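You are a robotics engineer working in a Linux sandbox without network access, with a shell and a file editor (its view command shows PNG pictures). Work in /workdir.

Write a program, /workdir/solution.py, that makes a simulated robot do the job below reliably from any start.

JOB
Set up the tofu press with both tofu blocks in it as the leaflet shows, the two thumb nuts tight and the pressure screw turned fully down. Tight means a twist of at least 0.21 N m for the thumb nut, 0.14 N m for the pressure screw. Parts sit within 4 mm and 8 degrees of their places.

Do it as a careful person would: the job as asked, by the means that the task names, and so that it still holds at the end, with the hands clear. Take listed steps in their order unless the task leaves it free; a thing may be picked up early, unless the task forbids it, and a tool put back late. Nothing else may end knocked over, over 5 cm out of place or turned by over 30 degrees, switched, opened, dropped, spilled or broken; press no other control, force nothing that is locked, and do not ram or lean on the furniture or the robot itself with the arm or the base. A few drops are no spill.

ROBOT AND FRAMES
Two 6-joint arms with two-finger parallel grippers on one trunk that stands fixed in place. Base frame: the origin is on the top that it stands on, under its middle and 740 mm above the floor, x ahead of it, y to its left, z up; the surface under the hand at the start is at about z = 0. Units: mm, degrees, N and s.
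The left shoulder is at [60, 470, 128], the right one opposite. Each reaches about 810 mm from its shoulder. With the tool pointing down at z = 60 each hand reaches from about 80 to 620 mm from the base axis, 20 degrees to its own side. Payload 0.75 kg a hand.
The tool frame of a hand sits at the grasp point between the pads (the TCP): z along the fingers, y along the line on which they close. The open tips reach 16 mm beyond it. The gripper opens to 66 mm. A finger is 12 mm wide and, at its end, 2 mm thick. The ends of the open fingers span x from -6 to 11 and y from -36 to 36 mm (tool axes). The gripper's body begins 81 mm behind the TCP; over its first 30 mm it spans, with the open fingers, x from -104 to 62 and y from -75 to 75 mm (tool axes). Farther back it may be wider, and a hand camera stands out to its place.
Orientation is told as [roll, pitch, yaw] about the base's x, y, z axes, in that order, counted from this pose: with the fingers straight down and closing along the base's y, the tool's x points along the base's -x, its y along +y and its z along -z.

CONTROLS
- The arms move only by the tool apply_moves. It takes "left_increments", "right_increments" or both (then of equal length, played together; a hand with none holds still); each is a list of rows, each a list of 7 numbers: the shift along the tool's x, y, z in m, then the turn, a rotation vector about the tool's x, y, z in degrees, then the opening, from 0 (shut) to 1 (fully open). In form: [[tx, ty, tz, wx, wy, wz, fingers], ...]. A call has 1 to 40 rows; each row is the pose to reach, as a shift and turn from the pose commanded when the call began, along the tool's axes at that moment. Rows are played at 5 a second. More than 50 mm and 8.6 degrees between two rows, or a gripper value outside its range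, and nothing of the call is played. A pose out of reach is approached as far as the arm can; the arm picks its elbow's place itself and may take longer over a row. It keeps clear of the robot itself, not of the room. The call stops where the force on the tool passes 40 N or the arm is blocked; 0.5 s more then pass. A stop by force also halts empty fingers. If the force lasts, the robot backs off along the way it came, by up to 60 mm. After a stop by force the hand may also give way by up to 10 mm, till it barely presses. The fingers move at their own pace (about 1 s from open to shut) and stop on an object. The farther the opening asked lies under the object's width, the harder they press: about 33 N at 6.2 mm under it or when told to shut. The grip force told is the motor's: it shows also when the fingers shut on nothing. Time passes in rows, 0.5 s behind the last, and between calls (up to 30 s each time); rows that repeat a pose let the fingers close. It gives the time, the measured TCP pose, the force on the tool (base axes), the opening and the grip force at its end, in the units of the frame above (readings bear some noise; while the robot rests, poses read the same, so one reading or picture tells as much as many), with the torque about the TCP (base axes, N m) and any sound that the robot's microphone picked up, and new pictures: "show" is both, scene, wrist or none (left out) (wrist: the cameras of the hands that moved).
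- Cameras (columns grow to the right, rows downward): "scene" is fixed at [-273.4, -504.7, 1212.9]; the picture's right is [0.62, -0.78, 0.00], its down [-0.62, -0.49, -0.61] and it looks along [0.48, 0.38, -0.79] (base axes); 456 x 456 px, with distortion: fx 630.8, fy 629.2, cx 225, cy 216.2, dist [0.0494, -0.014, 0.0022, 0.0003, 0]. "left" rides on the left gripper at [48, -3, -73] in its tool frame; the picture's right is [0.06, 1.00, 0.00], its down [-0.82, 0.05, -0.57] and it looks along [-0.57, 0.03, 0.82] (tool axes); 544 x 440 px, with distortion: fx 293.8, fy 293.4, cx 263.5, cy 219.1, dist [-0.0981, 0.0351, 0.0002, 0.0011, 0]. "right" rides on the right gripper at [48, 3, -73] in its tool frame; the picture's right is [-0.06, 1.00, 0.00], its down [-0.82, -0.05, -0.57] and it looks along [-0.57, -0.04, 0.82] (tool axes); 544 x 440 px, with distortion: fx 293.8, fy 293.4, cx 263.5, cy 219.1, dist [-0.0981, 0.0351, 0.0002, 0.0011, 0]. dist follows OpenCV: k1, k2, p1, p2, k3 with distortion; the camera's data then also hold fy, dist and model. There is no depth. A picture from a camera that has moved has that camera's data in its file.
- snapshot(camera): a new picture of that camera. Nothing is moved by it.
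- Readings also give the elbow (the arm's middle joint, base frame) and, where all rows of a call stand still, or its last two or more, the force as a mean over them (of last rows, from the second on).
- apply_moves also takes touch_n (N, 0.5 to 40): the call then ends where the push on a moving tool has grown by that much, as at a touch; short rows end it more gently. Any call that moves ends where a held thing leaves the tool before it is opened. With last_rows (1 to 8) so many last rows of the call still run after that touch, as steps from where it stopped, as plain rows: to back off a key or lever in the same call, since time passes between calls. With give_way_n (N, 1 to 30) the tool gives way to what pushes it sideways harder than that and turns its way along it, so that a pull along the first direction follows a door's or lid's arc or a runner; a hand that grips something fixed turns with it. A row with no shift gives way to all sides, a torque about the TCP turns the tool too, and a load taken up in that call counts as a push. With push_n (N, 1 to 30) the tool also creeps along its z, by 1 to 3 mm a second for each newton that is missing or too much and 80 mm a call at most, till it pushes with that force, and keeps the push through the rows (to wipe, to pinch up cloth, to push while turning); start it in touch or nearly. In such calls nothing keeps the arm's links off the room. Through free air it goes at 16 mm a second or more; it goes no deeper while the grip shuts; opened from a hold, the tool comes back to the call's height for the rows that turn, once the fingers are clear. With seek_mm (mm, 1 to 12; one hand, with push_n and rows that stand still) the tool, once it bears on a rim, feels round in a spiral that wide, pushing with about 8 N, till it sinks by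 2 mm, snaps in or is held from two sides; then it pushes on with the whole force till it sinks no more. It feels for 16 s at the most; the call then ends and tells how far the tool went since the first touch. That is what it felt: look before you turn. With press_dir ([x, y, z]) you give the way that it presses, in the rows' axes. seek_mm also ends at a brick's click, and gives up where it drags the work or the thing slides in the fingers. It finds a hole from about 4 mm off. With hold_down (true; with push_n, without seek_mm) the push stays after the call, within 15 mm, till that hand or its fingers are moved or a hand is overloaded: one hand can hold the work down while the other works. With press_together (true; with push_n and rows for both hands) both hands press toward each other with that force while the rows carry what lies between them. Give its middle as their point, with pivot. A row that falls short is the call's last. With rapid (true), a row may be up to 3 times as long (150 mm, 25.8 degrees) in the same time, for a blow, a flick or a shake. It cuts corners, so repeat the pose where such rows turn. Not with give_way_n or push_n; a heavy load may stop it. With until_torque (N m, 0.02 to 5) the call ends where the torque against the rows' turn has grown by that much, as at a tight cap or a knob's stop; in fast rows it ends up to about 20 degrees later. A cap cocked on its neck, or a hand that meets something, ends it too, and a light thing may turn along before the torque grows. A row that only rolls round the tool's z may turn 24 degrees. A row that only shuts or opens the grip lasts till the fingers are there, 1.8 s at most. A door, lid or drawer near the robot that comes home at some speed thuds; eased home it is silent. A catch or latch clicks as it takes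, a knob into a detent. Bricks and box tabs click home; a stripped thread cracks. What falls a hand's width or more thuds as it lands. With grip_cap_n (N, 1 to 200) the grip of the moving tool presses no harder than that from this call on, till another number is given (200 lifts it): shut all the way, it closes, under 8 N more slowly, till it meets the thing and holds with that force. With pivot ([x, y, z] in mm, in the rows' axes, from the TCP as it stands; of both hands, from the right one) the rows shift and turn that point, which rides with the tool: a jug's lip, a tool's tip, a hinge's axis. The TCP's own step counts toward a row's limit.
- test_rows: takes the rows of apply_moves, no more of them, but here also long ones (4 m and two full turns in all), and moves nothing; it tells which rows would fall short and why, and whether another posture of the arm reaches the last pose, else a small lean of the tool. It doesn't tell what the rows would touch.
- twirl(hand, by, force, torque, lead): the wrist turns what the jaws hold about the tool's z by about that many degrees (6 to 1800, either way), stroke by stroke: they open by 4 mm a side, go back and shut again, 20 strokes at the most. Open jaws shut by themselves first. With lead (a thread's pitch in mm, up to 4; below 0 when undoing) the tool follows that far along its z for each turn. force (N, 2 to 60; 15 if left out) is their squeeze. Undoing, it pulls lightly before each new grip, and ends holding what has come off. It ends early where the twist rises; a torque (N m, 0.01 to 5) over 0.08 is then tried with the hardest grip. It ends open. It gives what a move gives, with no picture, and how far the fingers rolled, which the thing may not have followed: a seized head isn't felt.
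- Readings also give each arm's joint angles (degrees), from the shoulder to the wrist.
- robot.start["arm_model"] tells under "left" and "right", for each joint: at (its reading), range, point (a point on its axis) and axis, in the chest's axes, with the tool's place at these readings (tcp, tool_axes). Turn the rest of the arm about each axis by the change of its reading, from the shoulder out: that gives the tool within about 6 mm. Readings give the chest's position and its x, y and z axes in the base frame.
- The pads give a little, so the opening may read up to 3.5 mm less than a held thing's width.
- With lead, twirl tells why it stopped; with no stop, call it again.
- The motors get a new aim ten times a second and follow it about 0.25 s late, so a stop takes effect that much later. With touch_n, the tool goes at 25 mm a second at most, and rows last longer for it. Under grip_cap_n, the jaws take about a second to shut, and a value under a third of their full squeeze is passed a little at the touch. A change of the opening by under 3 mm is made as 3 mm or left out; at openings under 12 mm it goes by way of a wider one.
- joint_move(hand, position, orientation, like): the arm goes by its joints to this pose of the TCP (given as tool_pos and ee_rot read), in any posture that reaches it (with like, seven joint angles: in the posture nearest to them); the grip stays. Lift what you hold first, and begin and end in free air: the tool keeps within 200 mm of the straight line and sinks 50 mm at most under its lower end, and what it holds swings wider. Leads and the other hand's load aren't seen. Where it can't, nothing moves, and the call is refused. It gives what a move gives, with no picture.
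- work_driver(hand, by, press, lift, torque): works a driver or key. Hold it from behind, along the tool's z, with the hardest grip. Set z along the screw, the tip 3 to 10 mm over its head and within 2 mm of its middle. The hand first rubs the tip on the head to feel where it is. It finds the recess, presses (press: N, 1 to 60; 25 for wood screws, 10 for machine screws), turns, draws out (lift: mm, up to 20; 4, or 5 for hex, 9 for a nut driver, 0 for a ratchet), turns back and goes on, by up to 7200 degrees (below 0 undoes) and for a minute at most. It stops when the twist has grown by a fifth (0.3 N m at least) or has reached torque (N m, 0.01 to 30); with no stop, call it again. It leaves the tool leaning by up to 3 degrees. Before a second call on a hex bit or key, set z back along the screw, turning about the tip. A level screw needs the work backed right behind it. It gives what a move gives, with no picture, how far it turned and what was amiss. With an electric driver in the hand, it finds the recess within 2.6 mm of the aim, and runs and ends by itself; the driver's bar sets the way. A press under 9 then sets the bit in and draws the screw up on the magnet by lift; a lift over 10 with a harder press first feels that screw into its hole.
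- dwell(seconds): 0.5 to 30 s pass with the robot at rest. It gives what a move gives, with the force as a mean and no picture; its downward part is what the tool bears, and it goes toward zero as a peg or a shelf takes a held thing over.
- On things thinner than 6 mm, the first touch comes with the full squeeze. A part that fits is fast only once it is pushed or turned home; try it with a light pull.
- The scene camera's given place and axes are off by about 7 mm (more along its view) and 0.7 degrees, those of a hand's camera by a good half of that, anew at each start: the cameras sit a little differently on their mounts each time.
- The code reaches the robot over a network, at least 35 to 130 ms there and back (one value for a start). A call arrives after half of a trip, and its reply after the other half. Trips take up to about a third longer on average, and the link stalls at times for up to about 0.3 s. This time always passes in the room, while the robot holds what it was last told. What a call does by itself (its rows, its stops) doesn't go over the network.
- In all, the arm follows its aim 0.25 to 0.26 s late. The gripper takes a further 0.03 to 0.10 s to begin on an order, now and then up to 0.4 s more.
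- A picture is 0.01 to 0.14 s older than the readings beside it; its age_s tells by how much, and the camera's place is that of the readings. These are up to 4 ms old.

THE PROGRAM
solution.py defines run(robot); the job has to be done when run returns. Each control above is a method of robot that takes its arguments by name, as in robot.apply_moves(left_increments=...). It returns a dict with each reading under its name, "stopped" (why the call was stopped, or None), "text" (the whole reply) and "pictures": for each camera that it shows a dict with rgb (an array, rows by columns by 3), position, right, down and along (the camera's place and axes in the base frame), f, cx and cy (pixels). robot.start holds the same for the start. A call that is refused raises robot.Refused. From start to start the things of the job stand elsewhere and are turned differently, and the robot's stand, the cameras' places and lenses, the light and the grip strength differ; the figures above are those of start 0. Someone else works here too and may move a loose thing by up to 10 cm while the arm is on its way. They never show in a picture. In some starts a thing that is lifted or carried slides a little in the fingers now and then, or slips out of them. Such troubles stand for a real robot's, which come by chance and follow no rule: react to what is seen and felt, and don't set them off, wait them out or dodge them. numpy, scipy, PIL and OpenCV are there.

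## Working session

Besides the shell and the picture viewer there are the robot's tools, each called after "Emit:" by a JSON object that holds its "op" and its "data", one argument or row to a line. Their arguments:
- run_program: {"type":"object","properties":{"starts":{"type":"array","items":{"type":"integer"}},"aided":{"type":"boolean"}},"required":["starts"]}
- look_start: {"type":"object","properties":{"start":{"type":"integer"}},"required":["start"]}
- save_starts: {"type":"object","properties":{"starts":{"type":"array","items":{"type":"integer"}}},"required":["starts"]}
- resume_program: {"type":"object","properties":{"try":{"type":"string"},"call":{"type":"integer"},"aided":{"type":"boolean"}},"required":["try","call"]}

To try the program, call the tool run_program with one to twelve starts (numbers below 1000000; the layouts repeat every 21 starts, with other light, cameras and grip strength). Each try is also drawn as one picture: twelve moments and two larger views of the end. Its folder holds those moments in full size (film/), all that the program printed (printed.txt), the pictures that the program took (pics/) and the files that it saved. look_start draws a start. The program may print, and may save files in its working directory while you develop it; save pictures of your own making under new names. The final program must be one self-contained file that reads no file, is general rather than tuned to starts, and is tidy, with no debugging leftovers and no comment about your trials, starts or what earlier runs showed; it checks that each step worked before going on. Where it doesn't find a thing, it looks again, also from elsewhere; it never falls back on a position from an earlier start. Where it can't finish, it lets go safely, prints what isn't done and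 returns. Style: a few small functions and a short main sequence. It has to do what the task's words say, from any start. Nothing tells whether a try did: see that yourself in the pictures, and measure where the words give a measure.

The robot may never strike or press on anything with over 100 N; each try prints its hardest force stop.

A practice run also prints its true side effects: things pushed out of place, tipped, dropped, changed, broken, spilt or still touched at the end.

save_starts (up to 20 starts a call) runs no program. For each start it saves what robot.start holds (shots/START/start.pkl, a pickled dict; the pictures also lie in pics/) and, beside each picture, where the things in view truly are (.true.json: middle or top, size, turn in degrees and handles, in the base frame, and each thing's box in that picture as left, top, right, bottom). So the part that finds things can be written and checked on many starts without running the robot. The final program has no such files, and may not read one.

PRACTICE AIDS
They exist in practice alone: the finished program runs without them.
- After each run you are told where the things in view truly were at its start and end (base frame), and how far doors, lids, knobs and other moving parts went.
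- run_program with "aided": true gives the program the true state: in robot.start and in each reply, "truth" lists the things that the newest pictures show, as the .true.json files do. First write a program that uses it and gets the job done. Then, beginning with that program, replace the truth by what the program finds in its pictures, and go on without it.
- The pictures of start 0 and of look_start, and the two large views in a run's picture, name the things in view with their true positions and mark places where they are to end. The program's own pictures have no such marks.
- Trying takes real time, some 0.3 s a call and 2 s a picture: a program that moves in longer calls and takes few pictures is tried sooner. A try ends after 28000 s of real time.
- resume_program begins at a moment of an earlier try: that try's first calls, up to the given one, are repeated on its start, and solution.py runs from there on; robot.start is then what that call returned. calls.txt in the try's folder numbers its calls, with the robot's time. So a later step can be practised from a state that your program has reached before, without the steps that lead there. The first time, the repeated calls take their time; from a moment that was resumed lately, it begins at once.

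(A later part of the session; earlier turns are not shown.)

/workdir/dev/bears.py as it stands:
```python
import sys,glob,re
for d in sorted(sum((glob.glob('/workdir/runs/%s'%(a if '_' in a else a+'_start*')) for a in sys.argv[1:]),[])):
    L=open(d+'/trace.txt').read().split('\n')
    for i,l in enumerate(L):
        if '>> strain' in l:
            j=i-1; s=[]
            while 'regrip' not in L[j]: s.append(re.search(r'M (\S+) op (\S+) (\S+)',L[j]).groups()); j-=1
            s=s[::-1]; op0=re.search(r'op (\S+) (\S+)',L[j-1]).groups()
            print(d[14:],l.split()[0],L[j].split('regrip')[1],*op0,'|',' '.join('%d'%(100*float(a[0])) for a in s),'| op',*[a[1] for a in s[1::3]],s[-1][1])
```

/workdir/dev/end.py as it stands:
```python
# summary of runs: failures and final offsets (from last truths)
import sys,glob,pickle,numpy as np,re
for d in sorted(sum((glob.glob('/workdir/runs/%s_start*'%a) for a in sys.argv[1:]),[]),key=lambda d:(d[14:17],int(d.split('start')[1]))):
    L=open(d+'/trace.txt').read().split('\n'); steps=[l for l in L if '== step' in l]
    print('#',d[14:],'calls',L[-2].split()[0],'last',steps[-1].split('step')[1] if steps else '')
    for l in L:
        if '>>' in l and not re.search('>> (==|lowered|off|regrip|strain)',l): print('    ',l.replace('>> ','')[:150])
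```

Emit:
{"op": "run_program", "data": {
  "starts": [313,314,315,316,317,318,319,320,321,326,347,368],
  "aided": true
}}

```text
start 313: the program ran to its end; ended at 1262 s after 873 calls; force stops 0; side effects: none; picture: runs/072_start313/film.png
truly, at the start (base frame, mm): tofu press base middle [334.0, -3.0, 71.0], turned -89.0 degrees; drip pan middle [249.0, 301.0, 14.0], turned -91.0 degrees; tofu mold middle [352.0, 299.0, 35.0], turned -91.0 degrees; tofu block middle [466.0, 351.0, 24.0], turned 163.0 degrees; tofu block middle [446.0, 238.0, 24.0], turned -88.0 degrees; pressing plate middle [253.0, -247.0, 19.0], turned -82.0 degrees; cross bar middle [335.0, -300.0, 12.0], turned -90.0 degrees; nylon washer middle [433.0, -230.0, 15.0], turned -90.0 degrees; nylon washer middle [433.0, -290.0, 15.0], turned -90.0 degrees; thumb nut middle [486.0, -230.0, 12.0], turned -90.0 degrees; thumb nut middle [389.0, -265.0, 12.0], turned 68.0 degrees; pressure screw middle [283.0, -367.0, 24.0], turned 89.0 degrees; beige prep tray middle [368.0, -300.0, 15.0], turned -90.0 degrees; blue prep tray middle [344.0, 289.0, 6.0], turned -91.0 degrees; tofu press leaflet middle [644.0, 30.0, 133.0], turned -88.0 degrees
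truly, at the end (base frame, mm): tofu press base middle [249.0, -23.0, 71.0], turned -10.0 degrees; drip pan middle [249.0, -23.0, 32.0], turned -10.0 degrees; tofu mold middle [249.0, -22.0, 57.0], turned -10.0 degrees; tofu block middle [224.0, -18.0, 54.0], turned 170.0 degrees; tofu block middle [274.0, -26.0, 54.0], turned 170.0 degrees; pressing plate middle [250.0, -22.0, 89.0], turned -10.0 degrees; cross bar middle [248.0, -23.0, 120.0], turned 170.0 degrees; nylon washer middle [159.0, -7.0, 130.0], turned -24.0 degrees; thumb nut middle [158.0, -7.0, 140.0], turned -134.0 degrees; thumb nut middle [340.0, -39.0, 140.0], turned 114.0 degrees; pressure screw middle [248.0, -23.0, 133.0], turned -140.0 degrees; napkin middle [322.0, 514.0, 17.0], its own corners [[263.0, 577.0, 1.0], [244.0, 437.0, 1.0], [401.0, 448.0, 1.0], [384.0, 594.0, 1.0]], 25% lying open; blue prep tray middle [344.0, 289.0, 6.0], turned -91.0 degrees; beige prep tray middle [368.0, -300.0, 15.0], turned -90.0 degrees
last step 11 pressure screw calls 873

start 314: the program ran to its end; ended at 1451 s after 950 calls; force stops 0; side effects: none; picture: runs/072_start314/film.png
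truly, at the start (base frame, mm): tofu press base middle [300.0, 28.0, 71.0], turned 106.0 degrees; drip pan middle [271.0, 310.0, 14.0], turned -90.0 degrees; tofu mold middle [374.0, 310.0, 35.0], turned -90.0 degrees; tofu block middle [455.0, 339.0, 24.0], turned 23.0 degrees; tofu block middle [469.0, 265.0, 24.0], turned -90.0 degrees; pressing plate middle [256.0, -295.0, 19.0], turned -93.0 degrees; cross bar middle [326.0, -299.0, 12.0], turned -93.0 degrees; nylon washer middle [428.0, -234.0, 15.0], turned -93.0 degrees; nylon washer middle [425.0, -294.0, 15.0], turned -93.0 degrees; thumb nut middle [237.0, -200.0, 12.0], turned 33.0 degrees; thumb nut middle [236.0, -395.0, 12.0], turned 126.0 degrees; pressure screw middle [386.0, -393.0, 24.0], turned -52.0 degrees; beige prep tray middle [359.0, -301.0, 15.0], turned -93.0 degrees; blue prep tray middle [366.0, 300.0, 6.0], turned -90.0 degrees; tofu press leaflet middle [636.0, 0.0, 133.0], turned -90.0 degrees; napkin middle [322.0, 514.0, 17.0], its own corners [[263.0, 577.0, 1.0], [244.0, 437.0, 1.0], [401.0, 448.0, 1.0], [384.0, 594.0, 1.0]], 25% lying open
truly, at the end (base frame, mm): tofu press base middle [238.0, -23.0, 71.0], turned 171.0 degrees; drip pan middle [237.0, -24.0, 32.0], turned -9.0 degrees; tofu mold middle [238.0, -23.0, 57.0], turned -9.0 degrees; tofu block middle [264.0, -28.0, 54.0], turned -9.0 degrees; tofu block middle [213.0, -19.0, 54.0], turned -9.0 degrees; pressing plate middle [238.0, -23.0, 89.0], turned -9.0 degrees; cross bar middle [238.0, -23.0, 120.0], turned 171.0 degrees; thumb nut middle [328.0, -38.0, 140.0], turned 69.0 degrees; thumb nut middle [147.0, -9.0, 140.0], turned 174.0 degrees; pressure screw middle [238.0, -23.0, 133.0], turned -171.0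 degrees; napkin middle [322.0, 514.0, 17.0], its own corners [[263.0, 577.0, 1.0], [244.0, 437.0, 1.0], [401.0, 448.0, 1.0], [384.0, 594.0, 1.0]], 25% lying open; blue prep tray middle [366.0, 300.0, 6.0], turned -90.0 degrees; beige prep tray middle [359.0, -301.0, 15.0], turned -93.0 degrees
last step 11 pressure screw calls 950

start 315: the program ran to its end; ended at 1214 s after 847 calls; force stops 0; side effects: none; picture: runs/072_start315/film.png
truly, at the start (base frame, mm): tofu press base middle [290.0, 47.0, 71.0], turned -14.0 degrees; drip pan middle [257.0, 359.0, 14.0], turned 81.0 degrees; tofu mold middle [366.0, 327.0, 35.0], turned -90.0 degrees; tofu block middle [461.0, 371.0, 24.0], turned -90.0 degrees; tofu block middle [471.0, 295.0, 24.0], turned -139.0 degrees; pressing plate middle [263.0, -250.0, 19.0], turned -90.0 degrees; cross bar middle [333.0, -250.0, 12.0], turned -90.0 degrees; nylon washer middle [431.0, -180.0, 15.0], turned -90.0 degrees; nylon washer middle [431.0, -240.0, 15.0], turned -90.0 degrees; thumb nut middle [497.0, -170.0, 12.0], turned 57.0 degrees; thumb nut middle [385.0, -218.0, 12.0], turned 11.0 degrees; pressure screw middle [513.0, -337.0, 24.0], turned 29.0 degrees; beige prep tray middle [366.0, -250.0, 15.0], turned -90.0 degrees; blue prep tray middle [358.0, 317.0, 6.0], turned -90.0 degrees; tofu press leaflet middle [641.0, -16.0, 133.0], turned -91.0 degrees
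truly, at the end (base frame, mm): tofu press base middle [243.0, -20.0, 71.0], turned -8.0 degrees; drip pan middle [243.0, -19.0, 32.0], turned -8.0 degrees; tofu mold middle [243.0, -21.0, 57.0], turned -8.0 degrees; tofu block middle [269.0, -24.0, 54.0], turned 172.0 degrees; tofu block middle [220.0, -19.0, 54.0], turned -8.0 degrees; pressing plate middle [244.0, -20.0, 89.0], turned -8.0 degrees; cross bar middle [244.0, -20.0, 120.0], turned 172.0 degrees; nylon washer middle [152.0, -7.0, 130.0], turned -45.0 degrees; thumb nut middle [152.0, -8.0, 140.0], turned -38.0 degrees; thumb nut middle [334.0, -33.0, 140.0], turned 48.0 degrees; pressure screw middle [244.0, -20.0, 133.0], turned 102.0 degrees; napkin middle [322.0, 564.0, 17.0], its own corners [[263.0, 627.0, 1.0], [244.0, 487.0, 1.0], [401.0, 498.0, 1.0], [384.0, 644.0, 1.0]], 25% lying open; blue prep tray middle [358.0, 317.0, 6.0], turned -90.0 degrees; beige prep tray middle [366.0, -250.0, 15.0], turned -90.0 degrees
last step 11 pressure screw calls 847

start 316: the program ran to its end; ended at 1273 s after 875 calls; force stops 0; side effects: none; picture: runs/072_start316/film.png
truly, at the start (base frame, mm): tofu press base middle [340.0, 75.0, 71.0], turned -12.0 degrees; drip pan middle [264.0, 399.0, 14.0], turned -94.0 degrees; tofu mold middle [366.0, 416.0, 35.0], turned -94.0 degrees; tofu block middle [355.0, 303.0, 24.0], turned 139.0 degrees; tofu block middle [458.0, 341.0, 24.0], turned -94.0 degrees; pressing plate middle [250.0, -147.0, 19.0], turned -78.0 degrees; cross bar middle [326.0, -201.0, 12.0], turned -89.0 degrees; nylon washer middle [423.0, -129.0, 15.0], turned -89.0 degrees; nylon washer middle [424.0, -189.0, 15.0], turned -89.0 degrees; thumb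 nut middle [377.0, -181.0, 12.0], turned 116.0 degrees; thumb nut middle [275.0, -237.0, 12.0], turned 100.0 degrees; pressure screw middle [386.0, -313.0, 24.0], turned -99.0 degrees; beige prep tray middle [359.0, -200.0, 15.0], turned -89.0 degrees; blue prep tray middle [358.0, 383.0, 6.0], turned -94.0 degrees; tofu press leaflet middle [643.0, 184.0, 133.0], turned -88.0 degrees
truly, at the end (base frame, mm): tofu press base middle [234.0, -16.0, 71.0], turned -2.0 degrees; drip pan middle [234.0, -16.0, 32.0], turned -2.0 degrees; tofu mold middle [234.0, -17.0, 57.0], turned -2.0 degrees; tofu block middle [259.0, -19.0, 54.0], turned -2.0 degrees; tofu block middle [208.0, -17.0, 54.0], turned -2.0 degrees; pressing plate middle [235.0, -16.0, 89.0], turned -2.0 degrees; cross bar middle [235.0, -16.0, 120.0], turned 178.0 degrees; thumb nut middle [326.0, -19.0, 140.0], turned 150.0 degrees; thumb nut middle [143.0, -13.0, 140.0], turned 120.0 degrees; pressure screw middle [235.0, -16.0, 133.0], turned -174.0 degrees; blue prep tray middle [358.0, 383.0, 6.0], turned -94.0 degrees; napkin middle [322.0, 614.0, 17.0], its own corners [[263.0, 677.0, 1.0], [244.0, 537.0, 1.0], [401.0, 548.0, 1.0], [384.0, 694.0, 1.0]], 25% lying open; beige prep tray middle [359.0, -205.0, 15.0], turned -89.0 degrees
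last step 11 pressure screw calls 875

start 317: the program ran to its end; ended at 1345 s after 888 calls; force stops 0; side effects: none; picture: runs/072_start317/film.png
truly, at the start (base frame, mm): tofu press base middle [315.0, -2.0, 71.0], turned -175.0 degrees; drip pan middle [248.0, 300.0, 14.0], turned -82.0 degrees; tofu mold middle [360.0, 274.0, 35.0], turned 103.0 degrees; tofu block middle [419.0, 397.0, 24.0], turned 7.0 degrees; tofu block middle [450.0, 283.0, 24.0], turned -82.0 degrees; pressing plate middle [258.0, -239.0, 19.0], turned -93.0 degrees; cross bar middle [328.0, -242.0, 12.0], turned -93.0 degrees; nylon washer middle [429.0, -177.0, 15.0], turned -93.0 degrees; nylon washer middle [426.0, -237.0, 15.0], turned -93.0 degrees; thumb nut middle [417.0, -348.0, 12.0], turned -172.0 degrees; thumb nut middle [479.0, -240.0, 12.0], turned -93.0 degrees; pressure screw middle [472.0, -305.0, 24.0], turned -136.0 degrees; beige prep tray middle [361.0, -244.0, 15.0], turned -93.0 degrees; blue prep tray middle [343.0, 303.0, 6.0], turned -82.0 degrees; tofu press leaflet middle [649.0, 92.0, 133.0], turned -90.0 degrees
truly, at the end (base frame, mm): tofu press base middle [246.0, -26.0, 71.0], turned 173.0 degrees; drip pan middle [246.0, -26.0, 32.0], turned -7.0 degrees; tofu mold middle [247.0, -26.0, 57.0], turned 173.0 degrees; tofu block middle [220.0, -23.0, 54.0], turned -7.0 degrees; tofu block middle [273.0, -29.0, 54.0], turned 173.0 degrees; pressing plate middle [246.0, -26.0, 89.0], turned -7.0 degrees; cross bar middle [246.0, -26.0, 120.0], turned 173.0 degrees; thumb nut middle [337.0, -36.0, 140.0], turned 162.0 degrees; thumb nut middle [154.0, -15.0, 140.0], turned 177.0 degrees; pressure screw middle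 [246.0, -26.0, 133.0], turned -138.0 degrees; napkin middle [322.0, 564.0, 17.0], its own corners [[263.0, 627.0, 1.0], [244.0, 487.0, 1.0], [401.0, 498.0, 1.0], [384.0, 644.0, 1.0]], 25% lying open; blue prep tray middle [343.0, 303.0, 6.0], turned -82.0 degrees; beige prep tray middle [358.0, -245.0, 15.0], turned -93.0 degrees
last step 11 pressure screw calls 888

start 318: the program ran to its end; ended at 1260 s after 846 calls; force stops 0; side effects: none; picture: runs/072_start318/film.png
truly, at the start (base frame, mm): tofu press base middle [328.0, 19.0, 71.0], turned 115.0 degrees; drip pan middle [268.0, 310.0, 14.0], turned 89.0 degrees; tofu mold middle [374.0, 310.0, 35.0], turned -90.0 degrees; tofu block middle [438.0, 216.0, 24.0], turned -90.0 degrees; pressing plate middle [258.0, -286.0, 19.0], turned -93.0 degrees; cross bar middle [327.0, -290.0, 12.0], turned -93.0 degrees; nylon washer middle [429.0, -225.0, 15.0], turned -93.0 degrees; nylon washer middle [426.0, -285.0, 15.0], turned -93.0 degrees; thumb nut middle [497.0, -213.0, 12.0], turned 131.0 degrees; thumb nut middle [483.0, -382.0, 12.0], turned -6.0 degrees; pressure screw middle [517.0, -275.0, 20.0], turned -176.0 degrees; beige prep tray middle [360.0, -291.0, 15.0], turned -93.0 degrees; blue prep tray middle [366.0, 300.0, 6.0], turned -90.0 degrees; tofu press leaflet middle [648.0, -23.0, 133.0], turned -90.0 degrees; napkin middle [322.0, 514.0, 17.0], its own corners [[263.0, 577.0, 1.0], [244.0, 437.0, 1.0], [401.0, 448.0, 1.0], [384.0, 594.0, 1.0]], 25% lying open
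truly, at the end (base frame, mm): tofu press base middle [243.0, -22.0, 71.0], turned 168.0 degrees; drip pan middle [242.0, -23.0, 32.0], turned 168.0 degrees; tofu mold middle [243.0, -22.0, 57.0], turned -12.0 degrees; tofu block middle [218.0, -17.0, 54.0], turned -12.0 degrees; tofu block middle [270.0, -27.0, 54.0], turned 168.0 degrees; cross bar middle [242.0, -23.0, 120.0], turned 168.0 degrees; nylon washer middle [153.0, -3.0, 130.0], turned -29.0 degrees; thumb nut middle [153.0, -3.0, 140.0], turned 49.0 degrees; pressure screw middle [242.0, -23.0, 133.0], turned -106.0 degrees; napkin middle [322.0, 514.0, 17.0], its own corners [[263.0, 577.0, 1.0], [244.0, 437.0, 1.0], [401.0, 448.0, 1.0], [384.0, 594.0, 1.0]], 25% lying open; blue prep tray middle [366.0, 300.0, 6.0], turned -90.0 degrees; beige prep tray middle [361.0, -291.0, 15.0], turned -93.0 degrees; bamboo peg middle [247.0, 775.0, 52.0], turned -90.0 degrees; bamboo peg middle [203.0, 775.0, 52.0], turned -90.0 degrees; bamboo peg middle [159.0, 775.0, 52.0], turned -90.0 degrees; bamboo peg middle [115.0, 775.0, 52.0], turned -90.0 degrees
last step 11 pressure screw calls 846

start 319: the program ran to its end; ended at 1255 s after 849 calls; force stops 0; side effects: none; picture: runs/072_start319/film.png
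truly, at the start (base frame, mm): tofu press base middle [324.0, 9.0, 71.0], turned -61.0 degrees; drip pan middle [221.0, 310.0, 14.0], turned -90.0 degrees; tofu mold middle [324.0, 310.0, 35.0], turned -90.0 degrees; tofu block middle [419.0, 355.0, 24.0], turned -90.0 degrees; tofu block middle [418.0, 226.0, 24.0], turned -28.0 degrees; pressing plate middle [213.0, -300.0, 19.0], turned -90.0 degrees; cross bar middle [283.0, -300.0, 12.0], turned -90.0 degrees; nylon washer middle [381.0, -230.0, 15.0], turned -90.0 degrees; nylon washer middle [381.0, -290.0, 15.0], turned -90.0 degrees; thumb nut middle [341.0, -397.0, 12.0], turned 35.0 degrees; thumb nut middle [433.0, -253.0, 12.0], turned -44.0 degrees; pressure screw middle [437.0, -357.0, 24.0], turned 73.0 degrees; beige prep tray middle [316.0, -300.0, 15.0], turned -90.0 degrees; tofu press leaflet middle [587.0, 45.0, 133.0], turned -90.0 degrees; blue prep tray middle [316.0, 300.0, 6.0], turned -90.0 degrees
truly, at the end (base frame, mm): tofu press base middle [227.0, -23.0, 71.0], turned -6.0 degrees; drip pan middle [226.0, -23.0, 32.0], turned -6.0 degrees; tofu mold middle [227.0, -22.0, 57.0], turned -6.0 degrees; tofu block middle [251.0, -25.0, 54.0], turned 173.0 degrees; tofu block middle [202.0, -22.0, 54.0], turned -6.0 degrees; pressing plate middle [227.0, -22.0, 89.0], turned -6.0 degrees; cross bar middle [227.0, -22.0, 120.0], turned 174.0 degrees; thumb nut middle [319.0, -32.0, 140.0], turned 106.0 degrees; thumb nut middle [136.0, -13.0, 140.0], turned 34.0 degrees; pressure screw middle [227.0, -22.0, 133.0], turned -122.0 degrees; napkin middle [272.0, 514.0, 17.0], its own corners [[213.0, 577.0, 1.0], [194.0, 437.0, 1.0], [351.0, 448.0, 1.0], [334.0, 594.0, 1.0]], 25%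 lying open; blue prep tray middle [316.0, 300.0, 6.0], turned -90.0 degrees; beige prep tray middle [316.0, -300.0, 15.0], turned -90.0 degrees; bamboo peg middle [197.0, 775.0, 52.0], turned -90.0 degrees; bamboo peg middle [153.0, 775.0, 52.0], turned -90.0 degrees; chopstick cup middle [286.0, 798.0, 50.0], turned -90.0 degrees
last step 11 pressure screw calls 849

start 320: the program ran to its end; ended at 1220 s after 822 calls; force stops 0; side effects: none; picture: runs/072_start320/film.png
truly, at the start (base frame, mm): tofu press base middle [340.0, 13.0, 71.0], turned 3.0 degrees; drip pan middle [271.0, 360.0, 14.0], turned -90.0 degrees; tofu mold middle [374.0, 360.0, 35.0], turned -90.0 degrees; tofu block middle [476.0, 360.0, 24.0], turned 60.0 degrees; tofu block middle [478.0, 277.0, 24.0], turned -178.0 degrees; pressing plate middle [257.0, -237.0, 19.0], turned -94.0 degrees; cross bar middle [326.0, -242.0, 12.0], turned -94.0 degrees; nylon washer middle [429.0, -180.0, 15.0], turned -94.0 degrees; nylon washer middle [425.0, -240.0, 15.0], turned -94.0 degrees; thumb nut middle [485.0, -326.0, 12.0], turned 56.0 degrees; thumb nut middle [478.0, -244.0, 12.0], turned -94.0 degrees; pressure screw middle [264.0, -133.0, 24.0], turned 29.0 degrees; beige prep tray middle [359.0, -245.0, 15.0], turned -94.0 degrees; tofu press leaflet middle [649.0, 54.0, 133.0], turned -89.0 degrees; blue prep tray middle [366.0, 350.0, 6.0], turned -90.0 degrees
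truly, at the end (base frame, mm): tofu press base middle [234.0, -23.0, 71.0], turned -5.0 degrees; drip pan middle [233.0, -24.0, 32.0], turned -5.0 degrees; tofu mold middle [233.0, -22.0, 57.0], turned -5.0 degrees; tofu block middle [260.0, -26.0, 54.0], turned -5.0 degrees; tofu block middle [208.0, -20.0, 54.0], turned -5.0 degrees; pressing plate middle [234.0, -22.0, 89.0], turned -5.0 degrees; cross bar middle [233.0, -22.0, 120.0], turned 175.0 degrees; thumb nut middle [142.0, -14.0, 140.0], turned 146.0 degrees; thumb nut middle [325.0, -31.0, 140.0], turned -114.0 degrees; pressure screw middle [233.0, -22.0, 133.0], turned -139.0 degrees; blue prep tray middle [366.0, 350.0, 6.0], turned -90.0 degrees; napkin middle [322.0, 564.0, 17.0], its own corners [[263.0, 627.0, 1.0], [244.0, 487.0, 1.0], [401.0, 498.0, 1.0], [384.0, 644.0, 1.0]], 25% lying open; beige prep tray middle [359.0, -245.0, 15.0], turned -94.0 degrees
last step 11 pressure screw calls 822

start 321: the program ran to its end; ended at 1304 s after 853 calls; force stops 0; side effects: none; picture: runs/072_start321/film.png
truly, at the start (base frame, mm): tofu press base middle [330.0, -4.0, 71.0], turned -20.0 degrees; drip pan middle [271.0, 360.0, 14.0], turned -90.0 degrees; tofu mold middle [374.0, 360.0, 35.0], turned -90.0 degrees; tofu block middle [455.0, 370.0, 24.0], turned 9.0 degrees; tofu block middle [476.0, 277.0, 24.0], turned -105.0 degrees; pressing plate middle [258.0, -254.0, 19.0], turned -87.0 degrees; cross bar middle [328.0, -251.0, 12.0], turned -87.0 degrees; nylon washer middle [423.0, -177.0, 15.0], turned -87.0 degrees; nylon washer middle [425.0, -237.0, 15.0], turned -87.0 degrees; thumb nut middle [475.0, -175.0, 12.0], turned -87.0 degrees; thumb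 nut middle [469.0, -254.0, 12.0], turned 92.0 degrees; pressure screw middle [563.0, -227.0, 14.0], turned 137.0 degrees; beige prep tray middle [361.0, -250.0, 15.0], turned -87.0 degrees; blue prep tray middle [366.0, 350.0, 6.0], turned -90.0 degrees; tofu press leaflet middle [636.0, 63.0, 133.0], turned -90.0 degrees
truly, at the end (base frame, mm): tofu press base middle [241.0, -16.0, 71.0], turned -7.0 degrees; drip pan middle [240.0, -17.0, 32.0], turned -7.0 degrees; tofu mold middle [240.0, -17.0, 57.0], turned -7.0 degrees; tofu block middle [266.0, -21.0, 54.0], turned -7.0 degrees; tofu block middle [215.0, -13.0, 54.0], turned -7.0 degrees; pressing plate middle [241.0, -16.0, 89.0], turned -7.0 degrees; cross bar middle [240.0, -16.0, 120.0], turned 173.0 degrees; thumb nut middle [332.0, -28.0, 140.0], turned -127.0 degrees; thumb nut middle [149.0, -5.0, 140.0], turned 54.0 degrees; pressure screw middle [240.0, -16.0, 133.0], turned 140.0 degrees; blue prep tray middle [366.0, 350.0, 6.0], turned -90.0 degrees; napkin middle [322.0, 564.0, 17.0], its own corners [[263.0, 627.0, 1.0], [244.0, 487.0, 1.0], [401.0, 498.0, 1.0], [384.0, 644.0, 1.0]], 25% lying open; beige prep tray middle [361.0, -250.0, 15.0], turned -88.0 degrees
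last step 11 pressure screw calls 853

start 326: the program ran to its end; ended at 1309 s after 847 calls; force stops 0; side effects: none; picture: runs/072_start326/film.png
truly, at the start (base frame, mm): tofu press base middle [341.0, -15.0, 71.0], turned -40.0 degrees; drip pan middle [261.0, 309.0, 14.0], turned -94.0 degrees; tofu mold middle [364.0, 302.0, 35.0], turned -94.0 degrees; tofu block middle [481.0, 349.0, 24.0], turned 179.0 degrees; tofu block middle [455.0, 250.0, 24.0], turned -94.0 degrees; pressing plate middle [263.0, -300.0, 19.0], turned -90.0 degrees; cross bar middle [343.0, -293.0, 12.0], turned -88.0 degrees; nylon washer middle [431.0, -230.0, 15.0], turned -90.0 degrees; nylon washer middle [431.0, -290.0, 15.0], turned -90.0 degrees; thumb nut middle [230.0, -392.0, 12.0], turned -138.0 degrees; thumb nut middle [494.0, -400.0, 12.0], turned -51.0 degrees; pressure screw middle [404.0, -358.0, 33.0], turned -124.0 degrees; blue prep tray middle [355.0, 292.0, 6.0], turned -94.0 degrees; tofu press leaflet middle [643.0, -32.0, 133.0], turned -89.0 degrees; beige prep tray middle [366.0, -300.0, 15.0], turned -90.0 degrees
truly, at the end (base frame, mm): tofu press base middle [228.0, -29.0, 71.0], turned -6.0 degrees; drip pan middle [227.0, -29.0, 32.0], turned -6.0 degrees; tofu mold middle [226.0, -29.0, 57.0], turned -6.0 degrees; tofu block middle [252.0, -32.0, 54.0], turned 174.0 degrees; tofu block middle [202.0, -26.0, 54.0], turned -6.0 degrees; pressing plate middle [226.0, -30.0, 89.0], turned -6.0 degrees; cross bar middle [228.0, -28.0, 120.0], turned 174.0 degrees; thumb nut middle [136.0, -19.0, 140.0], turned -94.0 degrees; thumb nut middle [319.0, -38.0, 140.0], turned 19.0 degrees; pressure screw middle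 [228.0, -28.0, 133.0], turned -115.0 degrees; napkin middle [322.0, 514.0, 17.0], its own corners [[263.0, 577.0, 1.0], [244.0, 437.0, 1.0], [401.0, 448.0, 1.0], [384.0, 594.0, 1.0]], 25% lying open; blue prep tray middle [355.0, 292.0, 6.0], turned -94.0 degrees; beige prep tray middle [366.0, -300.0, 15.0], turned -90.0 degrees
last step 11 pressure screw calls 847

start 347: the program ran to its end; ended at 1376 s after 873 calls; force stops 0; side effects: none; picture: runs/072_start347/film.png
truly, at the start (base frame, mm): tofu press base middle [341.0, -15.0, 71.0], turned -40.0 degrees; drip pan middle [261.0, 309.0, 14.0], turned -94.0 degrees; tofu mold middle [364.0, 302.0, 35.0], turned -94.0 degrees; tofu block middle [481.0, 349.0, 24.0], turned 179.0 degrees; tofu block middle [455.0, 250.0, 24.0], turned -94.0 degrees; pressing plate middle [263.0, -300.0, 19.0], turned -90.0 degrees; cross bar middle [343.0, -293.0, 12.0], turned -88.0 degrees; nylon washer middle [431.0, -230.0, 15.0], turned -90.0 degrees; nylon washer middle [431.0, -290.0, 15.0], turned -90.0 degrees; thumb nut middle [230.0, -392.0, 12.0], turned -138.0 degrees; thumb nut middle [494.0, -400.0, 12.0], turned -51.0 degrees; pressure screw middle [404.0, -358.0, 33.0], turned -124.0 degrees; tofu press leaflet middle [643.0, -32.0, 133.0], turned -89.0 degrees; blue prep tray middle [355.0, 292.0, 6.0], turned -94.0 degrees; beige prep tray middle [366.0, -300.0, 15.0], turned -90.0 degrees
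truly, at the end (base frame, mm): tofu press base middle [228.0, -29.0, 71.0], turned -4.0 degrees; drip pan middle [227.0, -30.0, 32.0], turned -4.0 degrees; tofu mold middle [228.0, -30.0, 57.0], turned -4.0 degrees; tofu block middle [255.0, -31.0, 54.0], turned 176.0 degrees; tofu block middle [203.0, -28.0, 54.0], turned -4.0 degrees; pressing plate middle [228.0, -30.0, 89.0], turned -4.0 degrees; cross bar middle [229.0, -29.0, 120.0], turned 176.0 degrees; thumb nut middle [136.0, -23.0, 140.0], turned -91.0 degrees; thumb nut middle [320.0, -36.0, 140.0], turned -11.0 degrees; pressure screw middle [229.0, -29.0, 133.0], turned 132.0 degrees; napkin middle [322.0, 514.0, 17.0], its own corners [[263.0, 577.0, 1.0], [244.0, 437.0, 1.0], [401.0, 448.0, 1.0], [384.0, 594.0, 1.0]], 25% lying open; blue prep tray middle [355.0, 292.0, 6.0], turned -94.0 degrees; beige prep tray middle [361.0, -297.0, 15.0], turned -91.0 degrees
last step 11 pressure screw calls 873

start 368: the program ran to its end; ended at 1407 s after 871 calls; force stops 0; side effects: none; picture: runs/072_start368/film.png
truly, at the start (base frame, mm): tofu press base middle [341.0, -15.0, 71.0], turned -40.0 degrees; drip pan middle [261.0, 309.0, 14.0], turned -94.0 degrees; tofu mold middle [364.0, 302.0, 35.0], turned -94.0 degrees; tofu block middle [481.0, 349.0, 24.0], turned 179.0 degrees; tofu block middle [455.0, 250.0, 24.0], turned -94.0 degrees; pressing plate middle [263.0, -300.0, 19.0], turned -90.0 degrees; cross bar middle [343.0, -293.0, 12.0], turned -88.0 degrees; nylon washer middle [431.0, -230.0, 15.0], turned -90.0 degrees; nylon washer middle [431.0, -290.0, 15.0], turned -90.0 degrees; thumb nut middle [230.0, -392.0, 12.0], turned -138.0 degrees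; thumb nut middle [494.0, -400.0, 12.0], turned -51.0 degrees; pressure screw middle [404.0, -358.0, 33.0], turned -124.0 degrees; beige prep tray middle [366.0, -300.0, 15.0], turned -90.0 degrees; blue prep tray middle [355.0, 292.0, 6.0], turned -94.0 degrees; tofu press leaflet middle [643.0, -32.0, 133.0], turned -89.0 degrees
truly, at the end (base frame, mm): tofu press base middle [238.0, -32.0, 71.0], turned -7.0 degrees; drip pan middle [238.0, -33.0, 32.0], turned -7.0 degrees; tofu mold middle [238.0, -32.0, 57.0], turned -7.0 degrees; tofu block middle [264.0, -38.0, 54.0], turned -7.0 degrees; tofu block middle [213.0, -28.0, 54.0], turned -7.0 degrees; pressing plate middle [238.0, -31.0, 89.0], turned -7.0 degrees; cross bar middle [237.0, -32.0, 120.0], turned 173.0 degrees; thumb nut middle [147.0, -21.0, 140.0], turned -94.0 degrees; thumb nut middle [329.0, -44.0, 140.0], turned -13.0 degrees; pressure screw middle [237.0, -32.0, 133.0], turned -115.0 degrees; napkin middle [322.0, 514.0, 17.0], its own corners [[263.0, 577.0, 1.0], [244.0, 437.0, 1.0], [401.0, 448.0, 1.0], [384.0, 594.0, 1.0]], 25% lying open; blue prep tray middle [355.0, 292.0, 6.0], turned -94.0 degrees; beige prep tray middle [366.0, -300.0, 15.0], turned -90.0 degrees
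last step 11 pressure screw calls 871
```

```bash
cd /workdir; python3 dev/end.py 072 | grep -v "has borne"; python3 dev/bears.py 072 | tail -15; python3 dev/strokes.py 072 | head -20; grep -h "has borne" runs/072_start318/trace.txt; grep -c ">> strain" runs/072*/trace.txt runs/068*/trace.txt | sed 's/.*://' | tr '\n' ' '
```

```text
# 072_start313 calls 873 last  11 pressure screw
# 072_start314 calls 950 last  11 pressure screw
     163 first tofu block: the left arm was stopped: stopped in row 7 (left hand): the held thing left the tool; the commanded pose is now the measured one
     428 first nut: the right arm was stopped: stopped in row 6 (right hand): the held thing left the tool; the commanded pose is now the measured one
# 072_start315 calls 847 last  11 pressure screw
# 072_start316 calls 875 last  11 pressure screw
     58 drip pan: the drip pan is no longer there
# 072_start317 calls 888 last  11 pressure screw
     179 second tofu block: the left arm was stopped: stopped in row 5 (left hand): the held thing left the tool; the commanded pose is now the measured on
# 072_start318 calls 846 last  11 pressure screw
# 072_start319 calls 849 last  11 pressure screw
# 072_start320 calls 822 last  11 pressure screw
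# 072_start321 calls 853 last  11 pressure screw
     350 first nut: the thumb nut is no longer there
     659 pressure screw: the pressure screw is no longer there
# 072_start326 calls 847 last  11 pressure screw
# 072_start347 calls 873 last  11 pressure screw
# 072_start368 calls 871 last  11 pressure screw
     309 first washer: the washer is no longer there
072_start320 510  [-0.  -0.3 -0.3] 26.9 33.1 | 34 40 43 | op 26.9 26.9
072_start320 660  [-0.4 -0.6 -0. ] 28.8 32.6 | 38 34 39 42 48 | op 28.8 28.8 28.8
072_start320 816  [ 0.  -0.2  1. ] 38.4 32.8 | 35 36 40 34 34 38 113 | op 38.4 38.4 38.4
072_start321 506  [ 0.1 -0.  -0.1] 28.8 28.1 | 11 14 8 4 0 3 -4 10 20 31 31 37 39 44 | op 28.4 28.0 27.2 27.0 27.0 27.0
072_start321 648  [-0.3 -0.4  0.1] 28.6 27.6 | 33 38 42 41 46 | op 28.6 28.8 28.8
072_start321 847  [ 0.2 -0.1  0.4] 38.6 28.3 | 28 37 32 37 36 33 54 57 | op 38.6 38.6 38.6 38.6
072_start326 508  [-0.3  0.  -0.2] 27.0 33.2 | 19 25 32 30 36 41 40 44 | op 27.0 27.0 27.0 27.0
072_start326 686  [-0.7 -0.6  0.4] 27.0 32.9 | 27 31 32 40 39 36 45 | op 27.0 27.0 27.0
072_start326 841  [0.3 0.1 0.9] 38.1 33.1 | 31 33 34 34 35 34 28 108 | op 38.1 38.1 38.1 38.1
072_start347 534  [-0.9 -0.6  0.7] 27.9 33.2 | 2 1 20 22 23 22 26 23 23 31 28 28 28 24 31 28 33 33 32 35 36 33 36 38 39 41 44 | op 27.0 26.7 26.7 26.7 26.7 26.7 26.7 26.7 26.7 26.7
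072_start347 712  [-0.7 -0.3  0. ] 27.0 33.1 | 31 31 39 39 42 44 | op 27.0 27.0 27.0
072_start347 867  [0.2 0.1 0.3] 38.1 32.4 | 28 31 34 30 33 31 34 56 | op 38.1 38.1 38.1 38.1
072_start368 524  [ 0.6  0.2 -0.1] 27.5 32.8 | 41 48 | op 27.5 27.5
072_start368 698  [-0.1  0.1  0.2] 27.5 32.8 | -4 18 36 38 42 45 | op 26.9 26.9 26.9
072_start368 865  [0.2 0.  1.1] 38.1 32.4 | 32 31 32 37 33 33 41 110 | op 38.1 38.1 38.1 38.1
nut 157 m0 pct [-0.07   -0.04    0.01    0.05    0.1132]
  h -5 0 n 1 stopped 1 median row 12.0 walk>3 0 left 0 m1 free 
  h 0 0.3 n 2 stopped 2 median row 13.0 walk>3 0 left 0 m1 free 
  h 0.3 0.6 n 10 stopped 10 median row 13.0 walk>3 0 left 0 m1 free 
  h 0.9 1.2 n 4 stopped 1 median row 9.0 walk>3 0 left 0 m1 free [0.1  0.11 0.12 0.12]
  h 1.2 1.6 n 9 stopped 4 median row 10.0 walk>3 0 left 0 m1 free [0.08 0.11 0.12 0.12]
  h 1.6 2.5 n 18 stopped 0 median row - walk>3 3 left 0 m1 free [0.07 0.1  0.13 0.14]
  h 2.5 40 n 113 stopped 0 median row - walk>3 29 left 0 m1 free [0.06 0.09 0.12 0.14]
screw 85 m0 pct [-0.0964 -0.05    0.      0.046   0.088 ]
  h 0.3 0.6 n 2 stopped 2 median row 4.5 walk>3 0 left 0 m1 free 
  h 1.2 1.6 n 2 stopped 2 median row 30.5 walk>3 0 left 0 m1 free 
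  h 1.6 2.5 n 9 stopped 6 median row 31.0 walk>3 0 left 0 m1 free [0.06 0.12 0.14 0.15]
  h 2.5 40 n 72 stopped 0 median row - walk>3 0 left 0 m1 free [0.06 0.09 0.11 0.14]
[9, 7.0, 0.02, 0.1, np.float64(6.62), 27.4, 0, False, '072_start317', '435']
[9, 6.0, -0.01, 0.1, np.float64(6.91), 27.3, 0, False, '072_start317', '447']
[9, 6.5, 0.09, 0.13, np.float64(4.77), 27.2, 0, False, '072_start314', '497']
[9, 2.0, 0.03, 0.14, np.float64(6.81), 27.3, 0, False, '072_start314', '546']
[9, 6.8, -0.06, 0.07, np.float64(4.96), 27.4, 0, False, '072_start326', '412']
[9, 6.0, 0.01, 0.1, np.float64(8.35), 27.4, 0, False, '072_start326', '425']
[9, 4.5, 0.01, 0.1, np.float64(4.94), 27.2, 0, False, '072_start368', '458']
508 >> The thumb nut is down and has borne 0.34 N m.
656 >> The thumb nut is down and has borne 0.34 N m.
842 >> The pressure screw is down and has borne 0.47 N m.
4 3 3 3 3 3 3 3 3 3 3 3 0 3 3 3 3 3 3 3 3 3 3 3 
```

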